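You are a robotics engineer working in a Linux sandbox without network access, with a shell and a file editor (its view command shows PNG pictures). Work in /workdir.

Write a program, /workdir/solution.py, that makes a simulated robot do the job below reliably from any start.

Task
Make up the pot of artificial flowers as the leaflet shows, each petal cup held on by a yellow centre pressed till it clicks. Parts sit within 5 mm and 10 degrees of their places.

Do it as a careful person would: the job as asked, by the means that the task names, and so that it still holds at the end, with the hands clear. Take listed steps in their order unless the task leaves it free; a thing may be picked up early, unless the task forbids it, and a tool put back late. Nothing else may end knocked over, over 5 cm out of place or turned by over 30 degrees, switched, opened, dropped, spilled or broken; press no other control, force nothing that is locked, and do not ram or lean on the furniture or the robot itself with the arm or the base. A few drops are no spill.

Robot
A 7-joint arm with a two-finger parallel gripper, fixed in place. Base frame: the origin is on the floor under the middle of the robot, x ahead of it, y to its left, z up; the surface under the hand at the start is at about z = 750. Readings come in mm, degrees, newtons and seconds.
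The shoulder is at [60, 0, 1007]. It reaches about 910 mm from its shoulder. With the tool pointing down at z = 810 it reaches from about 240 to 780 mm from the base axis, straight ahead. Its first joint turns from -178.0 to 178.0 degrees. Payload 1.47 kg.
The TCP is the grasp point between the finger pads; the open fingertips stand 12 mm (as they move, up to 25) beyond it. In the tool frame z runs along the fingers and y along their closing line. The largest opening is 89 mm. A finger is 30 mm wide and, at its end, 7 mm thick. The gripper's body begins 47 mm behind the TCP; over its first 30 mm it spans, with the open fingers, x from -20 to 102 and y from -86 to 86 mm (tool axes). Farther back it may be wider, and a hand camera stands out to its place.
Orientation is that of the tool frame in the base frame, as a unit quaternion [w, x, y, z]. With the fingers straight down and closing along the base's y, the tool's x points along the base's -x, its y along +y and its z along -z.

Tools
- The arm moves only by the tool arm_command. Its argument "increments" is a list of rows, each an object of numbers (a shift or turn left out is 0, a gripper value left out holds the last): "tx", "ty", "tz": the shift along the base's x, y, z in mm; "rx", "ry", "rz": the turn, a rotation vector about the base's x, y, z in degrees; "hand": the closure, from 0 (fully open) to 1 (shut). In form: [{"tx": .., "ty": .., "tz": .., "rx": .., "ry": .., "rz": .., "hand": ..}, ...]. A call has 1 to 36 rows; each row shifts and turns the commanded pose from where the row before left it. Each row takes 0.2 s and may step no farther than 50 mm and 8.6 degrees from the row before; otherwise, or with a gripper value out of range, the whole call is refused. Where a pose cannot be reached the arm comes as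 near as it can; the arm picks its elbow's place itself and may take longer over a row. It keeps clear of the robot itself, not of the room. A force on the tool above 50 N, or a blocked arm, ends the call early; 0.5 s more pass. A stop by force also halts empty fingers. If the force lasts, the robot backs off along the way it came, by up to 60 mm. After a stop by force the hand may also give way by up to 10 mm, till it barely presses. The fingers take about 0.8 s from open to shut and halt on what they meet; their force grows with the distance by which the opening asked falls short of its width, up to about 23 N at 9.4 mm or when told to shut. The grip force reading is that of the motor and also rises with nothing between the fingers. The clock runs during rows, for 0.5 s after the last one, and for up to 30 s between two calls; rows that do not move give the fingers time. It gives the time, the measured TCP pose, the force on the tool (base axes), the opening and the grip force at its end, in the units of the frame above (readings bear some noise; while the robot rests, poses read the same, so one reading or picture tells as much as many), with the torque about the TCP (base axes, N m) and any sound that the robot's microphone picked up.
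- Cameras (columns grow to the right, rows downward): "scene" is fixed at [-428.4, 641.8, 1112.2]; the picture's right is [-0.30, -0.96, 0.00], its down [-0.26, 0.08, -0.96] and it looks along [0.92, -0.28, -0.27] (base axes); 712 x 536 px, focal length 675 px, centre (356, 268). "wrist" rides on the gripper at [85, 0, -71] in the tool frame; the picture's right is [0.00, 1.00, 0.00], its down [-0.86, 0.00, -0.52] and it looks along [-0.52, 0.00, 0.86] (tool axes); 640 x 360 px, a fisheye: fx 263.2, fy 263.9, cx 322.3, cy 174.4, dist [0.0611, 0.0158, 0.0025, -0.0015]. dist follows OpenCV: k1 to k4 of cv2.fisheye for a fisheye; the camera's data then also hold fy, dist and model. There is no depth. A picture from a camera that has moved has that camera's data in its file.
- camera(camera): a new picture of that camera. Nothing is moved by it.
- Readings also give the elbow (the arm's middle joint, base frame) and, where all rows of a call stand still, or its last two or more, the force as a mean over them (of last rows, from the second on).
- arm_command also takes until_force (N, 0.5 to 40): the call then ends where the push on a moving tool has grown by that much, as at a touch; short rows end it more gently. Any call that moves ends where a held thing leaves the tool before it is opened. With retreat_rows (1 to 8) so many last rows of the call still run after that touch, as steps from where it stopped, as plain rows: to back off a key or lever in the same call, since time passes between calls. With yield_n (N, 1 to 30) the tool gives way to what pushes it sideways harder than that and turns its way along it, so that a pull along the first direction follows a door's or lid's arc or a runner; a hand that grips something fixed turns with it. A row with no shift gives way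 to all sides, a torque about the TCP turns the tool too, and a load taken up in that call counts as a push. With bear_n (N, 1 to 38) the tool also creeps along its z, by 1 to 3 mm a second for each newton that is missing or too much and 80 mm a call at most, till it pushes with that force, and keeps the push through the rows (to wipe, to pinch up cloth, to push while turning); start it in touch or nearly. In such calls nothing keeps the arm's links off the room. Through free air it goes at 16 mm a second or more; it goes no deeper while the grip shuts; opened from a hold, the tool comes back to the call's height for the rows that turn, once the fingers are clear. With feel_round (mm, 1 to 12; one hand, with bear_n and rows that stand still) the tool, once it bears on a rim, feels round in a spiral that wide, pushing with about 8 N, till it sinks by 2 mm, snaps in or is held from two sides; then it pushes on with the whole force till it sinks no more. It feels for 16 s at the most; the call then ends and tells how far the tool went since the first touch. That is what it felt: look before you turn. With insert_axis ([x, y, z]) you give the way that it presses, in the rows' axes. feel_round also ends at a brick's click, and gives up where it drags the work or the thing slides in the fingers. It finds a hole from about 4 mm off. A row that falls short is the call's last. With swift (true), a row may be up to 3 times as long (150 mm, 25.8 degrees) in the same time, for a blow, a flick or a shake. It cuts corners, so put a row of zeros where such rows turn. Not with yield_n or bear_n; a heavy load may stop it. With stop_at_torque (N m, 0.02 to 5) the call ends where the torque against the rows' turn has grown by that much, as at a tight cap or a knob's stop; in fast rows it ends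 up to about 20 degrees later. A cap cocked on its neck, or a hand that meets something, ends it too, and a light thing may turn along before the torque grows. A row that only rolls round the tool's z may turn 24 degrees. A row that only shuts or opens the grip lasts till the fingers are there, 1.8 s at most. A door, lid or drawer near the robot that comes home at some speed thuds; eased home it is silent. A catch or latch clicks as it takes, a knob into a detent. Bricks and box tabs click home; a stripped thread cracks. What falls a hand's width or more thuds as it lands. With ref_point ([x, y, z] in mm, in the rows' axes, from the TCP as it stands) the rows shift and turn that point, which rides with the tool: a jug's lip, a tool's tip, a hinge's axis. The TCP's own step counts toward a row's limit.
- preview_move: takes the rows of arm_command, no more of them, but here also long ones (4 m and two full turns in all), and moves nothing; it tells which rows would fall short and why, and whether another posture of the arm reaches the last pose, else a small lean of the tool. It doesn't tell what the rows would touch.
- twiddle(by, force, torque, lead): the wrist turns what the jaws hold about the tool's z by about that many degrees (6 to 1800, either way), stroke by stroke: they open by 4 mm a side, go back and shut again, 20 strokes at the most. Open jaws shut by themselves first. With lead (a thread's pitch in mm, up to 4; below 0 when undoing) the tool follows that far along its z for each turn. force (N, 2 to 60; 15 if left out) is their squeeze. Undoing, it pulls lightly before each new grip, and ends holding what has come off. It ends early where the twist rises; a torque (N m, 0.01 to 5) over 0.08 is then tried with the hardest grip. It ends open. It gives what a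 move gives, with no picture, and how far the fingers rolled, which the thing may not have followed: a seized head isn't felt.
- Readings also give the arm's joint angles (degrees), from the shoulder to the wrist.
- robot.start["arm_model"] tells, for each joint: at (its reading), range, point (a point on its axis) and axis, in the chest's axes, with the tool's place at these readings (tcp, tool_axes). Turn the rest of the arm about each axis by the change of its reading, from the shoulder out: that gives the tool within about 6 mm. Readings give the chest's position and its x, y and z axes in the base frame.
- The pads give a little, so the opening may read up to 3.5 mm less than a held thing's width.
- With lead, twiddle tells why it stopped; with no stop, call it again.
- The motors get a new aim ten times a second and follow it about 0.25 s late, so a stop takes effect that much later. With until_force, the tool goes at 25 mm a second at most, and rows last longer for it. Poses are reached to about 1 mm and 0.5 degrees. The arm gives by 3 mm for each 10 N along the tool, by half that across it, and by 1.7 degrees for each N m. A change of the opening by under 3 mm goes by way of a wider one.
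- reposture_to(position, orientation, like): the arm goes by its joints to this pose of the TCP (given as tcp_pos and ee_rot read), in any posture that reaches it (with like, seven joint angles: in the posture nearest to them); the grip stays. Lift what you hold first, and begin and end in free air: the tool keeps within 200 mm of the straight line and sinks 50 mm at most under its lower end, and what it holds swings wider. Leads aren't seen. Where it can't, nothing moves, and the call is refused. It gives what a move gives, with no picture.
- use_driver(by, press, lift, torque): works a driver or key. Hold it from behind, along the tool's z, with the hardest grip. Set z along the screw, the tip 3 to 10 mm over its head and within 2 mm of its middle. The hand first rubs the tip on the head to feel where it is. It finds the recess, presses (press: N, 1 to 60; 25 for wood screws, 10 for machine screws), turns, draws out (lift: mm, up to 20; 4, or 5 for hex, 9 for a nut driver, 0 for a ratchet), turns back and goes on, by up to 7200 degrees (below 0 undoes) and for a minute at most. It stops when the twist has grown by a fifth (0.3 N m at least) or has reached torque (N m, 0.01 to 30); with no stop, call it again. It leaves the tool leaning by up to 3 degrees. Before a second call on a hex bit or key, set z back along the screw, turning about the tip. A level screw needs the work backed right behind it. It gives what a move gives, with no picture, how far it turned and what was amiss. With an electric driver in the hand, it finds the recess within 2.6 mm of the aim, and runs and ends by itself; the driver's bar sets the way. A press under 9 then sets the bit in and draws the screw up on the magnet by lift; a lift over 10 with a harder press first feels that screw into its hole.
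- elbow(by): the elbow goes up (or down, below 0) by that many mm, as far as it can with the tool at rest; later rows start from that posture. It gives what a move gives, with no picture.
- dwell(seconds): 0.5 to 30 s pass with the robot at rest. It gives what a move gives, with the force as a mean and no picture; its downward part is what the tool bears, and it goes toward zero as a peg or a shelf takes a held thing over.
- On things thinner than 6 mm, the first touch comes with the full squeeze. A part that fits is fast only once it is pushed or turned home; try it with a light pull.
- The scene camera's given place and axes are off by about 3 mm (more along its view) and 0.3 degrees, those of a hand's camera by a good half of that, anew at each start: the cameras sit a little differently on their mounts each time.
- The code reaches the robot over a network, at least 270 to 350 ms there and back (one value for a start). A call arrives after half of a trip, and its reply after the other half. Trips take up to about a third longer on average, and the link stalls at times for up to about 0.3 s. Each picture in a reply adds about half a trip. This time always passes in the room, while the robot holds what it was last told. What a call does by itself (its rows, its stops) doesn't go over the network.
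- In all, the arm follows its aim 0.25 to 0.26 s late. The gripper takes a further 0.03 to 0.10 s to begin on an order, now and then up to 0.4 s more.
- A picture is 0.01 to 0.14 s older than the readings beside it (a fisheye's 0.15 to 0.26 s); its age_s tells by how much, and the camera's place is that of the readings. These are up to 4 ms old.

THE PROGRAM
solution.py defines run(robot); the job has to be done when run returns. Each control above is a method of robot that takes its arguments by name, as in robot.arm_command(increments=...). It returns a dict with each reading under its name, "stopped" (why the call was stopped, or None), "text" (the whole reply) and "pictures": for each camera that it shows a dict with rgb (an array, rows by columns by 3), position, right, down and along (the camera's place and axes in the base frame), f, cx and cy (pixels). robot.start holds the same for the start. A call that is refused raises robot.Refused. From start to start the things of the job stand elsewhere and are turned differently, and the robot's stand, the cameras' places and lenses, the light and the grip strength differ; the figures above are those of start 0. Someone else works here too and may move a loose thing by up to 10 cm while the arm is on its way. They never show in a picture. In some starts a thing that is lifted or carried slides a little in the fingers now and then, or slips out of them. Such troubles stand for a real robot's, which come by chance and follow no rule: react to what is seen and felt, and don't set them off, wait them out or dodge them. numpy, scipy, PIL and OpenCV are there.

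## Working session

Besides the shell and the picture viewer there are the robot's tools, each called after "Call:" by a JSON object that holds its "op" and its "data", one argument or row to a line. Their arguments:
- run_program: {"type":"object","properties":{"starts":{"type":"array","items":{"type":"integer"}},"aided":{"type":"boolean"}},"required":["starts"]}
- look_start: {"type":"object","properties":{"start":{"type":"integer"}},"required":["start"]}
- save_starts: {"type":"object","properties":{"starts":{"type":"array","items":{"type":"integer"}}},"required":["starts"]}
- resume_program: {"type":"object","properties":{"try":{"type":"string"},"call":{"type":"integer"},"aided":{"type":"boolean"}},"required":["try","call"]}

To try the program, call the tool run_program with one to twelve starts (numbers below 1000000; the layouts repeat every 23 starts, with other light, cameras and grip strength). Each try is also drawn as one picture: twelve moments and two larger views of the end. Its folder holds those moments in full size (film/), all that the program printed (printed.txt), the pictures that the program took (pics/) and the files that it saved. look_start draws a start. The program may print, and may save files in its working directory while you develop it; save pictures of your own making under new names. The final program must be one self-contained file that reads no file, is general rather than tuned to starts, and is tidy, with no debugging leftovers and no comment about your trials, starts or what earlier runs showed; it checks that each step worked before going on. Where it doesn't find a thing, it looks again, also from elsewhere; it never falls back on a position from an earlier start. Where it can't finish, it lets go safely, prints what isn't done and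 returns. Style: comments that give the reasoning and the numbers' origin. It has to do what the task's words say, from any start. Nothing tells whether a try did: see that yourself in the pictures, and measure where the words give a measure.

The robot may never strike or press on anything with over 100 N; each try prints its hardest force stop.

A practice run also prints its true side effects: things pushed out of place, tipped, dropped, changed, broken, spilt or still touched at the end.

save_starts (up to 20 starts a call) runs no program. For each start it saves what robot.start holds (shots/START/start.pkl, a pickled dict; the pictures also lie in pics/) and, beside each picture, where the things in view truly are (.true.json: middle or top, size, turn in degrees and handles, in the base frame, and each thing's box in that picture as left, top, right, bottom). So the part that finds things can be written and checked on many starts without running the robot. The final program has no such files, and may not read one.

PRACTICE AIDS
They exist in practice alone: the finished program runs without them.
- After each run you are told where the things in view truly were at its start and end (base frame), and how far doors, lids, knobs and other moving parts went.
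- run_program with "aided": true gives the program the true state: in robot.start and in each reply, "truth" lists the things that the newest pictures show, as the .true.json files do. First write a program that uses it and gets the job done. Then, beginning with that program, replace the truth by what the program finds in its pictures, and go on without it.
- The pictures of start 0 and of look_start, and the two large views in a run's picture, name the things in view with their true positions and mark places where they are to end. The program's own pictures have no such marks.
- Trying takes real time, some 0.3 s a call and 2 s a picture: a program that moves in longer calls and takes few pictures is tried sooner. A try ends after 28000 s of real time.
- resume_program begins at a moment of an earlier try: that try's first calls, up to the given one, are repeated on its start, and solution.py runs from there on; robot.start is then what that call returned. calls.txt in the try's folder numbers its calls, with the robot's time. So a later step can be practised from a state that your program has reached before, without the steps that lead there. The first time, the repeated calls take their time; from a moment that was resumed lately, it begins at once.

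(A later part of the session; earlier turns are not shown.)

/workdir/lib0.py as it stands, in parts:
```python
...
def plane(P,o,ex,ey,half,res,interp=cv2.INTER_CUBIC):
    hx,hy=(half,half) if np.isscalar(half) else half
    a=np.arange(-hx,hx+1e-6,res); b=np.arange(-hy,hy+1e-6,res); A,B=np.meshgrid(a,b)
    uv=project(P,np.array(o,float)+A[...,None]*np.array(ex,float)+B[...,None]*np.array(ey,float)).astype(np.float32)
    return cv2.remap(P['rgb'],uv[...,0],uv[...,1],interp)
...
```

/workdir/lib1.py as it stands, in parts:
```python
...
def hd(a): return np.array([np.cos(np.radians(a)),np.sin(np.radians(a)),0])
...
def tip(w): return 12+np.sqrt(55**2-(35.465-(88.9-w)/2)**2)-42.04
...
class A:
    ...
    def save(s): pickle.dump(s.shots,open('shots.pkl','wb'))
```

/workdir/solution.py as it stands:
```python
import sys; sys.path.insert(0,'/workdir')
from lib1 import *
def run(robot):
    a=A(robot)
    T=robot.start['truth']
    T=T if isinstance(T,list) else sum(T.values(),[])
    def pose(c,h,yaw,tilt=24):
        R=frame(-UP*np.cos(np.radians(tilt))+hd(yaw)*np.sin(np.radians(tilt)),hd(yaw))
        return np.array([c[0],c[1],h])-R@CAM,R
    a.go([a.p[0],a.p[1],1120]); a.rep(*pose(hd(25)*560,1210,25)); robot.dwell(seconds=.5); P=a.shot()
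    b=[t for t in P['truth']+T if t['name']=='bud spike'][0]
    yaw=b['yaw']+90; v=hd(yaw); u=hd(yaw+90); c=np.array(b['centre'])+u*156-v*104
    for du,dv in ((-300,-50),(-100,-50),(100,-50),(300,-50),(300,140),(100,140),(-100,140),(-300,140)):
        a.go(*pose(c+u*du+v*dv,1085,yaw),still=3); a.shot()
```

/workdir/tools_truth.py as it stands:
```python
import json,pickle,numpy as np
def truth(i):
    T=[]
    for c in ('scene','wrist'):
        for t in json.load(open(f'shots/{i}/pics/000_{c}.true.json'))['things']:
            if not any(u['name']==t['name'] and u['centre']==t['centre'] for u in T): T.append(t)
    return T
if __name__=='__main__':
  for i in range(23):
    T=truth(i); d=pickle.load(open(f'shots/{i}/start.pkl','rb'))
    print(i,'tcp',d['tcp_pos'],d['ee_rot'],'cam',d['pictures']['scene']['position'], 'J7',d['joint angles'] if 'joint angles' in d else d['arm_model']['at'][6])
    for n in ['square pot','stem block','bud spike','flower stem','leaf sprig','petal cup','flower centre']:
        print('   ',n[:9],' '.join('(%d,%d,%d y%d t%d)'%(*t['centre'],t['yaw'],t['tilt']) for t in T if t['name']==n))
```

Call:
{"op": "run_program", "data": {
  "starts": [12,13,14,15,16,17,18,19,20,21,22],
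  "aided": true
}}

```text
start 12: the program ran to its end; ended at 34 s after 20 calls; force stops 0; side effects: none; picture: runs/016_start12/film.png
truly, at the start (base frame, mm): square pot middle [434.0, 408.0, 791.0], turned -163.0 degrees; stem block middle [248.0, 352.0, 775.0], turned -45.0 degrees; flower stem middle [342.0, 554.0, 825.0], turned -45.0 degrees; petal cup middle [404.0, 285.0, 770.0], turned -45.0 degrees; flower stem middle [303.0, 593.0, 825.0], turned -45.0 degrees; petal cup middle [473.0, 187.0, 770.0], turned 139.0 degrees; flower stem middle [264.0, 632.0, 825.0], turned -45.0 degrees; petal cup middle [314.0, 237.0, 770.0], turned 156.0 degrees; flower stem middle [226.0, 671.0, 825.0], turned -45.0 degrees; petal cup middle [362.0, 142.0, 770.0], turned -20.0 degrees; leaf sprig middle [332.0, 443.0, 773.0], turned 34.0 degrees; leaf sprig middle [169.0, 371.0, 773.0], turned 13.0 degrees; leaf sprig middle [80.0, 450.0, 773.0], turned 47.0 degrees; leaf sprig middle [126.0, 538.0, 773.0], turned 35.0 degrees; bud spike middle [528.0, 344.0, 848.0], turned -45.0 degrees; flower centre middle [640.0, 309.0, 770.0], turned 138.0 degrees
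truly, at the end (base frame, mm): square pot middle [434.0, 408.0, 791.0], turned -163.0 degrees; stem block middle [248.0, 352.0, 775.0], turned -45.0 degrees; flower stem middle [342.0, 554.0, 825.0], turned -45.0 degrees; petal cup middle [404.0, 285.0, 770.0], turned -45.0 degrees; flower stem middle [303.0, 593.0, 825.0], turned -45.0 degrees; petal cup middle [473.0, 187.0, 770.0], turned 139.0 degrees; flower stem middle [264.0, 632.0, 825.0], turned -45.0 degrees; petal cup middle [314.0, 237.0, 770.0], turned 156.0 degrees; flower stem middle [226.0, 671.0, 825.0], turned -45.0 degrees; petal cup middle [362.0, 142.0, 770.0], turned -20.0 degrees; leaf sprig middle [332.0, 443.0, 773.0], turned 34.0 degrees; leaf sprig middle [169.0, 371.0, 773.0], turned 13.0 degrees; leaf sprig middle [80.0, 450.0, 773.0], turned 47.0 degrees; leaf sprig middle [126.0, 538.0, 773.0], turned 35.0 degrees; bud spike middle [528.0, 344.0, 848.0], turned -45.0 degrees; flower centre middle [640.0, 309.0, 770.0], turned 138.0 degrees

start 13: the program ran to its end; ended at 34 s after 20 calls; force stops 0; side effects: none; picture: runs/016_start13/film.png
truly, at the start (base frame, mm): square pot middle [344.0, 492.0, 791.0], turned -44.0 degrees; stem block middle [199.0, 404.0, 775.0], turned -89.0 degrees; flower stem middle [309.0, 629.0, 825.0], turned -44.0 degrees; petal cup middle [416.0, 391.0, 770.0], turned -47.0 degrees; flower stem middle [269.0, 667.0, 825.0], turned -44.0 degrees; petal cup middle [458.0, 301.0, 770.0], turned -149.0 degrees; flower stem middle [230.0, 705.0, 825.0], turned -44.0 degrees; petal cup middle [269.0, 319.0, 770.0], turned -6.0 degrees; flower stem middle [190.0, 743.0, 825.0], turned -44.0 degrees; petal cup middle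 [326.0, 260.0, 770.0], turned 87.0 degrees; leaf sprig middle [206.0, 563.0, 788.0], turned 175.0 degrees; leaf sprig middle [69.0, 682.0, 768.0], turned 133.0 degrees; leaf sprig middle [462.0, 548.0, 768.0], turned 125.0 degrees; leaf sprig middle [172.0, 526.0, 773.0], turned 41.0 degrees; bud spike middle [501.0, 425.0, 848.0], turned -44.0 degrees; flower centre middle [616.0, 377.0, 770.0], turned 56.0 degrees
truly, at the end (base frame, mm): square pot middle [344.0, 492.0, 791.0], turned -44.0 degrees; stem block middle [199.0, 404.0, 775.0], turned -89.0 degrees; flower stem middle [309.0, 629.0, 825.0], turned -44.0 degrees; petal cup middle [416.0, 391.0, 770.0], turned -47.0 degrees; flower stem middle [269.0, 667.0, 825.0], turned -44.0 degrees; petal cup middle [458.0, 301.0, 770.0], turned -149.0 degrees; flower stem middle [230.0, 705.0, 825.0], turned -44.0 degrees; petal cup middle [269.0, 319.0, 770.0], turned -6.0 degrees; flower stem middle [190.0, 743.0, 825.0], turned -44.0 degrees; petal cup middle [326.0, 260.0, 770.0], turned 87.0 degrees; leaf sprig middle [206.0, 563.0, 788.0], turned 175.0 degrees; leaf sprig middle [69.0, 682.0, 768.0], turned 133.0 degrees; leaf sprig middle [462.0, 548.0, 768.0], turned 125.0 degrees; leaf sprig middle [172.0, 526.0, 773.0], turned 41.0 degrees; bud spike middle [501.0, 425.0, 848.0], turned -44.0 degrees; flower centre middle [616.0, 377.0, 770.0], turned 56.0 degrees

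start 14: the program ran to its end; ended at 36 s after 20 calls; force stops 0; side effects: none; picture: runs/016_start14/film.png
truly, at the start (base frame, mm): square pot middle [564.0, -76.0, 791.0], turned -32.0 degrees; stem block middle [374.0, -60.0, 775.0], turned -90.0 degrees; flower stem middle [584.0, 60.0, 825.0], turned -90.0 degrees; petal cup middle [401.0, -141.0, 770.0], turned 120.0 degrees; flower stem middle [584.0, 115.0, 825.0], turned -90.0 degrees; petal cup middle [456.0, -266.0, 770.0], turned -124.0 degrees; flower stem middle [584.0, 170.0, 825.0], turned -90.0 degrees; petal cup middle [309.0, -160.0, 770.0], turned 149.0 degrees; flower stem middle [584.0, 225.0, 825.0], turned -90.0 degrees; petal cup middle [290.0, -258.0, 764.0], turned -138.0 degrees; leaf sprig middle [407.0, 217.0, 773.0], turned -173.0 degrees; leaf sprig middle [463.0, 283.0, 768.0], turned -41.0 degrees; leaf sprig middle [415.0, 6.0, 773.0], turned -6.0 degrees; leaf sprig middle [340.0, 200.0, 772.0], turned -108.0 degrees; bud spike middle [569.0, -220.0, 848.0], turned -90.0 degrees; flower centre middle [608.0, -288.0, 770.0], turned -119.0 degrees
truly, at the end (base frame, mm): square pot middle [564.0, -76.0, 791.0], turned -32.0 degrees; stem block middle [374.0, -60.0, 775.0], turned -90.0 degrees; flower stem middle [584.0, 60.0, 825.0], turned -90.0 degrees; petal cup middle [401.0, -141.0, 770.0], turned 120.0 degrees; flower stem middle [584.0, 115.0, 825.0], turned -90.0 degrees; petal cup middle [456.0, -266.0, 770.0], turned -124.0 degrees; flower stem middle [584.0, 170.0, 825.0], turned -90.0 degrees; petal cup middle [309.0, -160.0, 770.0], turned 149.0 degrees; flower stem middle [584.0, 225.0, 825.0], turned -90.0 degrees; petal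 cup middle [290.0, -258.0, 764.0], turned -138.0 degrees; leaf sprig middle [407.0, 217.0, 773.0], turned -173.0 degrees; leaf sprig middle [463.0, 283.0, 768.0], turned -41.0 degrees; leaf sprig middle [415.0, 6.0, 773.0], turned -6.0 degrees; leaf sprig middle [340.0, 200.0, 772.0], turned -108.0 degrees; bud spike middle [569.0, -220.0, 848.0], turned -90.0 degrees; flower centre middle [608.0, -288.0, 770.0], turned -119.0 degrees

start 15: the program ran to its end; ended at 37 s after 20 calls; force stops 0; side effects: none; picture: runs/016_start15/film.png
truly, at the start (base frame, mm): square pot middle [461.0, -8.0, 791.0], turned -90.0 degrees; stem block middle [304.0, 22.0, 775.0], turned -69.0 degrees; flower stem middle [536.0, 112.0, 825.0], turned -90.0 degrees; petal cup middle [375.0, -102.0, 770.0], turned 177.0 degrees; flower stem middle [536.0, 167.0, 825.0], turned -90.0 degrees; petal cup middle [354.0, -188.0, 770.0], turned 139.0 degrees; flower stem middle [535.0, 222.0, 825.0], turned -90.0 degrees; petal cup middle [270.0, -59.0, 770.0], turned -17.0 degrees; flower stem middle [535.0, 277.0, 825.0], turned -90.0 degrees; petal cup middle [269.0, -196.0, 770.0], turned 153.0 degrees; leaf sprig middle [458.0, 97.0, 773.0], turned 90.0 degrees; leaf sprig middle [407.0, 284.0, 773.0], turned -110.0 degrees; leaf sprig middle [247.0, 75.0, 770.0], turned -21.0 degrees; leaf sprig middle [368.0, 316.0, 768.0], turned 134.0 degrees; bud spike middle [522.0, -168.0, 848.0], turned -90.0 degrees; flower centre middle [562.0, -220.0, 770.0], turned 69.0 degrees
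truly, at the end (base frame, mm): square pot middle [461.0, -8.0, 791.0], turned -90.0 degrees; stem block middle [304.0, 22.0, 775.0], turned -69.0 degrees; flower stem middle [536.0, 112.0, 825.0], turned -90.0 degrees; petal cup middle [375.0, -102.0, 770.0], turned 177.0 degrees; flower stem middle [536.0, 167.0, 825.0], turned -90.0 degrees; petal cup middle [354.0, -188.0, 770.0], turned 139.0 degrees; flower stem middle [535.0, 222.0, 825.0], turned -90.0 degrees; petal cup middle [270.0, -59.0, 770.0], turned -17.0 degrees; flower stem middle [535.0, 277.0, 825.0], turned -90.0 degrees; petal cup middle [269.0, -196.0, 770.0], turned 153.0 degrees; leaf sprig middle [458.0, 97.0, 773.0], turned 90.0 degrees; leaf sprig middle [407.0, 284.0, 773.0], turned -110.0 degrees; leaf sprig middle [247.0, 75.0, 770.0], turned -21.0 degrees; leaf sprig middle [368.0, 316.0, 768.0], turned 134.0 degrees; bud spike middle [522.0, -168.0, 848.0], turned -90.0 degrees; flower centre middle [562.0, -220.0, 770.0], turned 69.0 degrees

start 16: the program ran to its end; ended at 32 s after 20 calls; force stops 0; side effects: none; picture: runs/016_start16/film.png
truly, at the start (base frame, mm): square pot middle [394.0, 462.0, 791.0], turned 150.0 degrees; stem block middle [349.0, 334.0, 775.0], turned -52.0 degrees; flower stem middle [398.0, 578.0, 825.0], turned -44.0 degrees; petal cup middle [495.0, 322.0, 770.0], turned 176.0 degrees; flower stem middle [359.0, 616.0, 825.0], turned -44.0 degrees; petal cup middle [527.0, 251.0, 770.0], turned -44.0 degrees; flower stem middle [319.0, 654.0, 825.0], turned -44.0 degrees; petal cup middle [421.0, 267.0, 770.0], turned 136.0 degrees; flower stem middle [280.0, 693.0, 825.0], turned -44.0 degrees; petal cup middle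 [394.0, 169.0, 763.0], turned 75.0 degrees; leaf sprig middle [168.0, 635.0, 768.0], turned 180.0 degrees; leaf sprig middle [484.0, 502.0, 773.0], turned 43.0 degrees; leaf sprig middle [246.0, 328.0, 768.0], turned -1.0 degrees; leaf sprig middle [159.0, 525.0, 773.0], turned 144.0 degrees; bud spike middle [588.0, 371.0, 848.0], turned -44.0 degrees; flower centre middle [720.0, 219.0, 762.0], turned -148.0 degrees
truly, at the end (base frame, mm): square pot middle [394.0, 462.0, 791.0], turned 150.0 degrees; stem block middle [349.0, 334.0, 775.0], turned -52.0 degrees; flower stem middle [398.0, 578.0, 825.0], turned -44.0 degrees; petal cup middle [495.0, 322.0, 770.0], turned 176.0 degrees; flower stem middle [359.0, 616.0, 825.0], turned -44.0 degrees; petal cup middle [527.0, 251.0, 770.0], turned -44.0 degrees; flower stem middle [319.0, 654.0, 825.0], turned -44.0 degrees; petal cup middle [421.0, 267.0, 770.0], turned 136.0 degrees; flower stem middle [280.0, 693.0, 825.0], turned -44.0 degrees; petal cup middle [394.0, 169.0, 763.0], turned 75.0 degrees; leaf sprig middle [168.0, 635.0, 768.0], turned 180.0 degrees; leaf sprig middle [484.0, 502.0, 773.0], turned 43.0 degrees; leaf sprig middle [246.0, 328.0, 768.0], turned -1.0 degrees; leaf sprig middle [159.0, 525.0, 773.0], turned 144.0 degrees; bud spike middle [588.0, 371.0, 848.0], turned -44.0 degrees; flower centre middle [720.0, 219.0, 762.0], turned -148.0 degrees

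start 17: the program ran to its end; ended at 34 s after 20 calls; force stops 0; side effects: none; picture: runs/016_start17/film.png
truly, at the start (base frame, mm): square pot middle [471.0, 393.0, 791.0], turned -95.0 degrees; stem block middle [371.0, 324.0, 775.0], turned 132.0 degrees; flower stem middle [366.0, 520.0, 825.0], turned -44.0 degrees; petal cup middle [434.0, 252.0, 770.0], turned -44.0 degrees; flower stem middle [327.0, 558.0, 825.0], turned -44.0 degrees; petal cup middle [495.0, 193.0, 770.0], turned -44.0 degrees; flower stem middle [287.0, 596.0, 825.0], turned -44.0 degrees; petal cup middle [337.0, 192.0, 770.0], turned -7.0 degrees; flower stem middle [248.0, 634.0, 825.0], turned -44.0 degrees; petal cup middle [398.0, 131.0, 770.0], turned 146.0 degrees; leaf sprig middle [53.0, 529.0, 768.0], turned 22.0 degrees; leaf sprig middle [103.0, 590.0, 768.0], turned 38.0 degrees; leaf sprig middle [283.0, 517.0, 778.0], turned 142.0 degrees; leaf sprig middle [152.0, 384.0, 773.0], turned -24.0 degrees; bud spike middle [557.0, 314.0, 848.0], turned -44.0 degrees; flower centre middle [635.0, 284.0, 770.0], turned -98.0 degrees
truly, at the end (base frame, mm): square pot middle [471.0, 393.0, 791.0], turned -95.0 degrees; stem block middle [371.0, 324.0, 775.0], turned 132.0 degrees; flower stem middle [366.0, 520.0, 825.0], turned -44.0 degrees; petal cup middle [434.0, 252.0, 770.0], turned -44.0 degrees; flower stem middle [327.0, 558.0, 825.0], turned -44.0 degrees; petal cup middle [495.0, 193.0, 770.0], turned -44.0 degrees; flower stem middle [287.0, 596.0, 825.0], turned -44.0 degrees; petal cup middle [337.0, 192.0, 770.0], turned -7.0 degrees; flower stem middle [248.0, 634.0, 825.0], turned -44.0 degrees; petal cup middle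 [398.0, 131.0, 770.0], turned 146.0 degrees; leaf sprig middle [53.0, 529.0, 768.0], turned 22.0 degrees; leaf sprig middle [103.0, 590.0, 768.0], turned 38.0 degrees; leaf sprig middle [283.0, 517.0, 778.0], turned 142.0 degrees; leaf sprig middle [152.0, 384.0, 773.0], turned -24.0 degrees; bud spike middle [557.0, 314.0, 848.0], turned -44.0 degrees; flower centre middle [635.0, 284.0, 770.0], turned -98.0 degrees

start 18: the program ran to its end; ended at 35 s after 20 calls; force stops 0; side effects: none; picture: runs/016_start18/film.png
truly, at the start (base frame, mm): square pot middle [398.0, 462.0, 791.0], turned -46.0 degrees; stem block middle [324.0, 365.0, 775.0], turned 104.0 degrees; flower stem middle [369.0, 601.0, 825.0], turned -46.0 degrees; petal cup middle [461.0, 329.0, 770.0], turned -41.0 degrees; flower stem middle [331.0, 641.0, 825.0], turned -46.0 degrees; petal cup middle [546.0, 280.0, 770.0], turned -140.0 degrees; flower stem middle [293.0, 680.0, 825.0], turned -46.0 degrees; petal cup middle [360.0, 240.0, 770.0], turned -8.0 degrees; flower stem middle [255.0, 720.0, 825.0], turned -46.0 degrees; petal cup middle [442.0, 197.0, 770.0], turned 57.0 degrees; leaf sprig middle [234.0, 523.0, 773.0], turned -111.0 degrees; leaf sprig middle [32.0, 539.0, 768.0], turned -118.0 degrees; leaf sprig middle [212.0, 388.0, 772.0], turned -6.0 degrees; leaf sprig middle [124.0, 579.0, 773.0], turned 12.0 degrees; bud spike middle [552.0, 389.0, 848.0], turned -46.0 degrees; flower centre middle [718.0, 307.0, 756.0], turned -138.0 degrees
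truly, at the end (base frame, mm): square pot middle [398.0, 462.0, 791.0], turned -46.0 degrees; stem block middle [324.0, 365.0, 775.0], turned 104.0 degrees; flower stem middle [369.0, 601.0, 825.0], turned -46.0 degrees; petal cup middle [461.0, 329.0, 770.0], turned -41.0 degrees; flower stem middle [331.0, 641.0, 825.0], turned -46.0 degrees; petal cup middle [546.0, 280.0, 770.0], turned -140.0 degrees; flower stem middle [293.0, 680.0, 825.0], turned -46.0 degrees; petal cup middle [360.0, 240.0, 770.0], turned -8.0 degrees; flower stem middle [255.0, 720.0, 825.0], turned -46.0 degrees; petal cup middle [442.0, 197.0, 770.0], turned 57.0 degrees; leaf sprig middle [234.0, 523.0, 773.0], turned -111.0 degrees; leaf sprig middle [32.0, 539.0, 768.0], turned -118.0 degrees; leaf sprig middle [212.0, 388.0, 772.0], turned -6.0 degrees; leaf sprig middle [124.0, 579.0, 773.0], turned 12.0 degrees; bud spike middle [552.0, 389.0, 848.0], turned -46.0 degrees; flower centre middle [718.0, 307.0, 756.0], turned -138.0 degrees

start 19: the program ran to its end; ended at 33 s after 20 calls; force stops 0; side effects: none; picture: runs/016_start19/film.png
truly, at the start (base frame, mm): square pot middle [320.0, 460.0, 791.0], turned -46.0 degrees; stem block middle [249.0, 369.0, 775.0], turned -36.0 degrees; flower stem middle [291.0, 598.0, 825.0], turned -46.0 degrees; petal cup middle [349.0, 328.0, 770.0], turned -46.0 degrees; flower stem middle [253.0, 638.0, 825.0], turned -46.0 degrees; petal cup middle [422.0, 255.0, 770.0], turned 73.0 degrees; flower stem middle [215.0, 678.0, 825.0], turned -46.0 degrees; petal cup middle [301.0, 280.0, 771.0], turned -15.0 degrees; flower stem middle [177.0, 717.0, 825.0], turned -46.0 degrees; petal cup middle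 [321.0, 193.0, 770.0], turned -60.0 degrees; leaf sprig middle [139.0, 406.0, 773.0], turned -152.0 degrees; leaf sprig middle [-11.0, 602.0, 770.0], turned -72.0 degrees; leaf sprig middle [139.0, 544.0, 773.0], turned 24.0 degrees; leaf sprig middle [41.0, 497.0, 773.0], turned 22.0 degrees; bud spike middle [475.0, 386.0, 848.0], turned -46.0 degrees; flower centre middle [550.0, 269.0, 770.0], turned 6.0 degrees
truly, at the end (base frame, mm): square pot middle [320.0, 460.0, 791.0], turned -46.0 degrees; stem block middle [249.0, 369.0, 775.0], turned -36.0 degrees; flower stem middle [291.0, 598.0, 825.0], turned -46.0 degrees; petal cup middle [349.0, 328.0, 770.0], turned -46.0 degrees; flower stem middle [253.0, 638.0, 825.0], turned -46.0 degrees; petal cup middle [422.0, 255.0, 770.0], turned 73.0 degrees; flower stem middle [215.0, 678.0, 825.0], turned -46.0 degrees; petal cup middle [301.0, 280.0, 771.0], turned -15.0 degrees; flower stem middle [177.0, 717.0, 825.0], turned -46.0 degrees; petal cup middle [321.0, 193.0, 770.0], turned -60.0 degrees; leaf sprig middle [139.0, 406.0, 773.0], turned -152.0 degrees; leaf sprig middle [-11.0, 602.0, 770.0], turned -72.0 degrees; leaf sprig middle [139.0, 544.0, 773.0], turned 24.0 degrees; leaf sprig middle [41.0, 497.0, 773.0], turned 22.0 degrees; bud spike middle [475.0, 386.0, 848.0], turned -46.0 degrees; flower centre middle [550.0, 269.0, 770.0], turned 6.0 degrees

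start 20: the program ran to its end; ended at 32 s after 20 calls; force stops 0; side effects: none; picture: runs/016_start20/film.png
truly, at the start (base frame, mm): square pot middle [328.0, 459.0, 791.0], turned -45.0 degrees; stem block middle [215.0, 394.0, 775.0], turned 56.0 degrees; flower stem middle [297.0, 597.0, 825.0], turned -45.0 degrees; petal cup middle [355.0, 355.0, 770.0], turned -113.0 degrees; flower stem middle [258.0, 636.0, 825.0], turned -45.0 degrees; petal cup middle [419.0, 268.0, 770.0], turned -45.0 degrees; flower stem middle [219.0, 675.0, 825.0], turned -43.0 degrees; petal cup middle [284.0, 252.0, 770.0], turned -73.0 degrees; flower stem middle [181.0, 714.0, 825.0], turned -45.0 degrees; petal cup middle [359.0, 208.0, 770.0], turned -45.0 degrees; leaf sprig middle [488.0, 475.0, 772.0], turned 60.0 degrees; leaf sprig middle [178.0, 655.0, 773.0], turned 31.0 degrees; leaf sprig middle [46.0, 561.0, 773.0], turned -123.0 degrees; leaf sprig middle [64.0, 601.0, 771.0], turned 53.0 degrees; bud spike middle [483.0, 387.0, 848.0], turned -45.0 degrees; flower centre middle [610.0, 390.0, 762.0], turned 21.0 degrees
truly, at the end (base frame, mm): square pot middle [328.0, 459.0, 791.0], turned -45.0 degrees; stem block middle [215.0, 394.0, 775.0], turned 56.0 degrees; flower stem middle [297.0, 597.0, 825.0], turned -45.0 degrees; petal cup middle [355.0, 355.0, 770.0], turned -113.0 degrees; flower stem middle [258.0, 636.0, 825.0], turned -45.0 degrees; petal cup middle [419.0, 268.0, 770.0], turned -45.0 degrees; flower stem middle [219.0, 675.0, 825.0], turned -43.0 degrees; petal cup middle [284.0, 252.0, 770.0], turned -73.0 degrees; flower stem middle [181.0, 714.0, 825.0], turned -45.0 degrees; petal cup middle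 [359.0, 208.0, 770.0], turned -45.0 degrees; leaf sprig middle [488.0, 475.0, 772.0], turned 60.0 degrees; leaf sprig middle [178.0, 655.0, 773.0], turned 31.0 degrees; leaf sprig middle [46.0, 561.0, 773.0], turned -123.0 degrees; leaf sprig middle [64.0, 601.0, 771.0], turned 53.0 degrees; bud spike middle [483.0, 387.0, 848.0], turned -45.0 degrees; flower centre middle [610.0, 390.0, 762.0], turned 21.0 degrees

start 21: the program ran to its end; ended at 37 s after 20 calls; force stops 0; side effects: none; picture: runs/016_start21/film.png
truly, at the start (base frame, mm): square pot middle [585.0, -33.0, 791.0], turned -53.0 degrees; stem block middle [392.0, -91.0, 775.0], turned -136.0 degrees; flower stem middle [584.0, 60.0, 825.0], turned -90.0 degrees; petal cup middle [479.0, -174.0, 770.0], turned 147.0 degrees; flower stem middle [584.0, 115.0, 825.0], turned -90.0 degrees; petal cup middle [439.0, -260.0, 770.0], turned -90.0 degrees; flower stem middle [584.0, 170.0, 825.0], turned -90.0 degrees; petal cup middle [377.0, -187.0, 770.0], turned 113.0 degrees; flower stem middle [584.0, 225.0, 825.0], turned -90.0 degrees; petal cup middle [354.0, -260.0, 770.0], turned -90.0 degrees; leaf sprig middle [362.0, 285.0, 768.0], turned -151.0 degrees; leaf sprig middle [316.0, 15.0, 770.0], turned 47.0 degrees; leaf sprig middle [636.0, -142.0, 768.0], turned -58.0 degrees; leaf sprig middle [493.0, 40.0, 792.0], turned -22.0 degrees; bud spike middle [569.0, -220.0, 848.0], turned -90.0 degrees; flower centre middle [662.0, -360.0, 762.0], turned 23.0 degrees
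truly, at the end (base frame, mm): square pot middle [585.0, -33.0, 791.0], turned -53.0 degrees; stem block middle [392.0, -91.0, 775.0], turned -136.0 degrees; flower stem middle [584.0, 60.0, 825.0], turned -90.0 degrees; petal cup middle [479.0, -174.0, 770.0], turned 147.0 degrees; flower stem middle [584.0, 115.0, 825.0], turned -90.0 degrees; petal cup middle [439.0, -260.0, 770.0], turned -90.0 degrees; flower stem middle [584.0, 170.0, 825.0], turned -90.0 degrees; petal cup middle [377.0, -187.0, 770.0], turned 113.0 degrees; flower stem middle [584.0, 225.0, 825.0], turned -90.0 degrees; petal cup middle [354.0, -260.0, 770.0], turned -90.0 degrees; leaf sprig middle [362.0, 285.0, 768.0], turned -151.0 degrees; leaf sprig middle [316.0, 15.0, 770.0], turned 47.0 degrees; leaf sprig middle [636.0, -142.0, 768.0], turned -58.0 degrees; leaf sprig middle [493.0, 40.0, 792.0], turned -22.0 degrees; bud spike middle [569.0, -220.0, 848.0], turned -90.0 degrees; flower centre middle [662.0, -360.0, 762.0], turned 23.0 degrees

start 22: the program ran to its end; ended at 38 s after 20 calls; force stops 0; side effects: none; picture: runs/016_start22/film.png
truly, at the start (base frame, mm): square pot middle [531.0, -149.0, 791.0], turned -9.0 degrees; stem block middle [423.0, -107.0, 775.0], turned -180.0 degrees; flower stem middle [585.0, 40.0, 825.0], turned -91.0 degrees; petal cup middle [438.0, -193.0, 770.0], turned -91.0 degrees; flower stem middle [586.0, 95.0, 825.0], turned -91.0 degrees; petal cup middle [420.0, -259.0, 770.0], turned -93.0 degrees; flower stem middle [587.0, 150.0, 825.0], turned -91.0 degrees; petal cup middle [338.0, -200.0, 770.0], turned 64.0 degrees; flower stem middle [587.0, 205.0, 825.0], turned -91.0 degrees; petal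 cup middle [336.0, -277.0, 771.0], turned -90.0 degrees; leaf sprig middle [466.0, -13.0, 773.0], turned -110.0 degrees; leaf sprig middle [451.0, 60.0, 775.0], turned 18.0 degrees; leaf sprig middle [563.0, -40.0, 773.0], turned -68.0 degrees; leaf sprig middle [363.0, -22.0, 773.0], turned 132.0 degrees; bud spike middle [568.0, -240.0, 848.0], turned -91.0 degrees; flower centre middle [592.0, -319.0, 770.0], turned -38.0 degrees
truly, at the end (base frame, mm): square pot middle [531.0, -149.0, 791.0], turned -9.0 degrees; stem block middle [423.0, -107.0, 775.0], turned -180.0 degrees; flower stem middle [585.0, 40.0, 825.0], turned -91.0 degrees; petal cup middle [438.0, -193.0, 770.0], turned -91.0 degrees; flower stem middle [586.0, 95.0, 825.0], turned -91.0 degrees; petal cup middle [420.0, -259.0, 770.0], turned -93.0 degrees; flower stem middle [587.0, 150.0, 825.0], turned -91.0 degrees; petal cup middle [338.0, -200.0, 770.0], turned 64.0 degrees; flower stem middle [587.0, 205.0, 825.0], turned -91.0 degrees; petal cup middle [336.0, -277.0, 771.0], turned -90.0 degrees; leaf sprig middle [466.0, -13.0, 773.0], turned -110.0 degrees; leaf sprig middle [451.0, 60.0, 775.0], turned 18.0 degrees; leaf sprig middle [563.0, -40.0, 773.0], turned -68.0 degrees; leaf sprig middle [363.0, -22.0, 773.0], turned 132.0 degrees; bud spike middle [568.0, -240.0, 848.0], turned -91.0 degrees; flower centre middle [592.0, -319.0, 770.0], turned -38.0 degrees
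```

```bash
cd /workdir
mkdir -p src; cat > src/a_geom.py <<'E'
"""Makes up the pot of artificial flowers in the order of the leaflet.

The leaflet's steps: the stem block into the pot, four leaf sprigs into the corner holes, four flower stems into the
edge holes, a petal cup on each stem, a yellow centre on each cup, and the bud spike into the middle hole.

Every part goes the same way: find it from above, fit its outline in close pictures, choose a grasp that is clear both
where it lies and where it goes, measure it again in the fingers, push it home by feel, let go and look at the result.
Lengths are in mm, angles in degrees, forces in N.
"""
import cv2
import numpy as np
from scipy import ndimage
from scipy.spatial.transform import Rotation

cv2.setNumThreads(1)

# ---------------------------------------------------------------------------------------------------------- geometry

UP = np.array([0.0, 0.0, 1.0])
EAST = np.array([1.0, 0.0, 0.0])


def unit(v):
    v = np.asarray(v, float)
    return v / (np.linalg.norm(v, axis=-1, keepdims=True) + 1e-12)


def length(v):
    return np.linalg.norm(v, axis=-1)


def sin(deg):
    return np.sin(np.radians(deg))


def cos(deg):
    return np.cos(np.radians(deg))


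def wrap(deg, period=360.0):
    return (deg + period / 2) % period - period / 2


def heading(deg):
    """The level unit vector(s) at that angle from the base's x."""
    deg = np.asarray(deg, float)
    return np.stack([cos(deg), sin(deg), 0 * deg], -1)


def bearing(v):
    return np.degrees(np.arctan2(v[..., 1], v[..., 0]))


def angle(a, b):
    return np.degrees(np.arccos(np.clip(np.sum(unit(a) * unit(b), -1), -1, 1)))


def leaning(tilt, toward):
    """The unit vector that leans from upright by `tilt` toward the bearing `toward`."""
    tilt = np.asarray(tilt, float)[..., None]
    return UP * cos(tilt) + heading(toward) * sin(tilt)


def turn(vector):
    """Rotation matrix of a rotation vector."""
    return Rotation.from_rotvec(np.radians(vector)).as_matrix()


def turn_vector(matrix):
    return np.degrees(Rotation.from_matrix(matrix).as_rotvec())


def swing(a, b):
    """The smallest rotation that takes direction a to direction b."""
    return turn(unit(np.cross(a, b)) * angle(a, b))


def frame(z, x=None):
    """Axes (as columns) with that z, and x as near to the given one as may be."""
    z = unit(z)
    if x is None:
        x = np.where(np.abs(z[..., :1]) < 0.9, EAST, UP)
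    x = unit(x - z * np.sum(x * z, -1, keepdims=True))
    z = np.broadcast_to(z, x.shape)
    return np.stack([x, np.cross(z, x), z], -1)


class Pose:
    """A place and axes. A round part's pose has its origin at the foot and z along it; `a * b` chains poses."""

    def __init__(self, p, R=None):
        self.p = np.array(p, float)
        self.R = np.eye(3) if R is None else np.array(R, float)

    def __mul__(self, other):
        return Pose(self.p + self.R @ other.p, self.R @ other.R)

    def inverse(self):
        return Pose(-self.R.T @ self.p, self.R.T)

    def to_world(self, points):
        return np.asarray(points, float) @ self.R.T + self.p

    def to_local(self, points):
        return (np.asarray(points, float) - self.p) @ self.R

    def moved(self, shift):
        return Pose(self.p + shift, self.R)

    def along(self, s):
        return self.p + self.z * s

    @property
    def z(self):
        return self.R[:, 2]

    @property
    def yaw(self):
        return bearing(self.R[:, 0])


def flat_pose(p, yaw):
    return Pose(p, turn(UP * yaw))


def ramp(value, zero, one):
    """0 at `zero`, 1 at `one`, straight between and level beyond."""
    return np.clip((value - zero) / (one - zero), 0, 1)
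E
cat > t_col.py <<'E'
from lib1 import *
from tools_truth import truth
def shots(i): return pickle.load(open(f'runs/{"015" if i<12 else "016"}_start{i}/shots.pkl','rb'))
if __name__=='__main__':
  ims=[]
  for i in (0,3,9,11,13,17,20,21):
    S=shots(i);T=truth(i); b=[t for t in T if t['name']=='bud spike'][0]
    yaw=b['yaw']+90; v=hd(yaw); u=hd(yaw+90); c=np.array(b['centre'])+u*156-v*104; c[2]=758
    P=S[6]; m=np.median(plane(P,c,u,v,(250,120),4).reshape(-1,3),0)
    print(i,[np.median(plane(P,c,u,v,(250,120),4).reshape(-1,3),0) for P in (S[2],S[3],S[6],S[7])])
    L=plane(S[6],c+u*230+v*30,-u,-v,(230,260),1.2); R=plane(S[7],c-u*230+v*30,-u,-v,(230,260),1.2)
    ims.append(np.clip(np.hstack([L,R])/m*120,0,255).astype(np.uint8))
  save('v/a.png',np.vstack([np.hstack(ims[k:k+2]) for k in range(0,8,2)]))
E
python3 t_col.py
```

```text
0 [array([106., 106.,  99.]), array([106., 106., 100.]), array([96., 96., 89.]), array([82., 82., 76.])]
3 [array([87., 88., 80.]), array([86., 88., 81.]), array([91., 92., 83.]), array([83., 85., 74.])]
9 [array([82., 98., 99.]), array([ 83.,  99., 100.]), array([ 91., 108., 108.]), array([ 85., 101., 100.])]
11 [array([81., 71., 60.]), array([69., 60., 49.]), array([71., 62., 50.]), array([67., 59., 47.])]
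13 [array([126., 122., 110.]), array([126., 121., 112.]), array([118., 114., 102.]), array([115., 112.,  98.])]
17 [array([106., 105.,  91.]), array([108., 107.,  93.]), array([106., 103.,  88.]), array([89., 88., 75.])]
20 [array([111., 112.,  99.]), array([101., 102.,  91.]), array([82., 83., 74.]), array([95., 97., 85.])]
21 [array([83., 93., 92.]), array([ 91., 101., 100.]), array([ 99., 110., 109.]), array([81., 91., 88.])]
```

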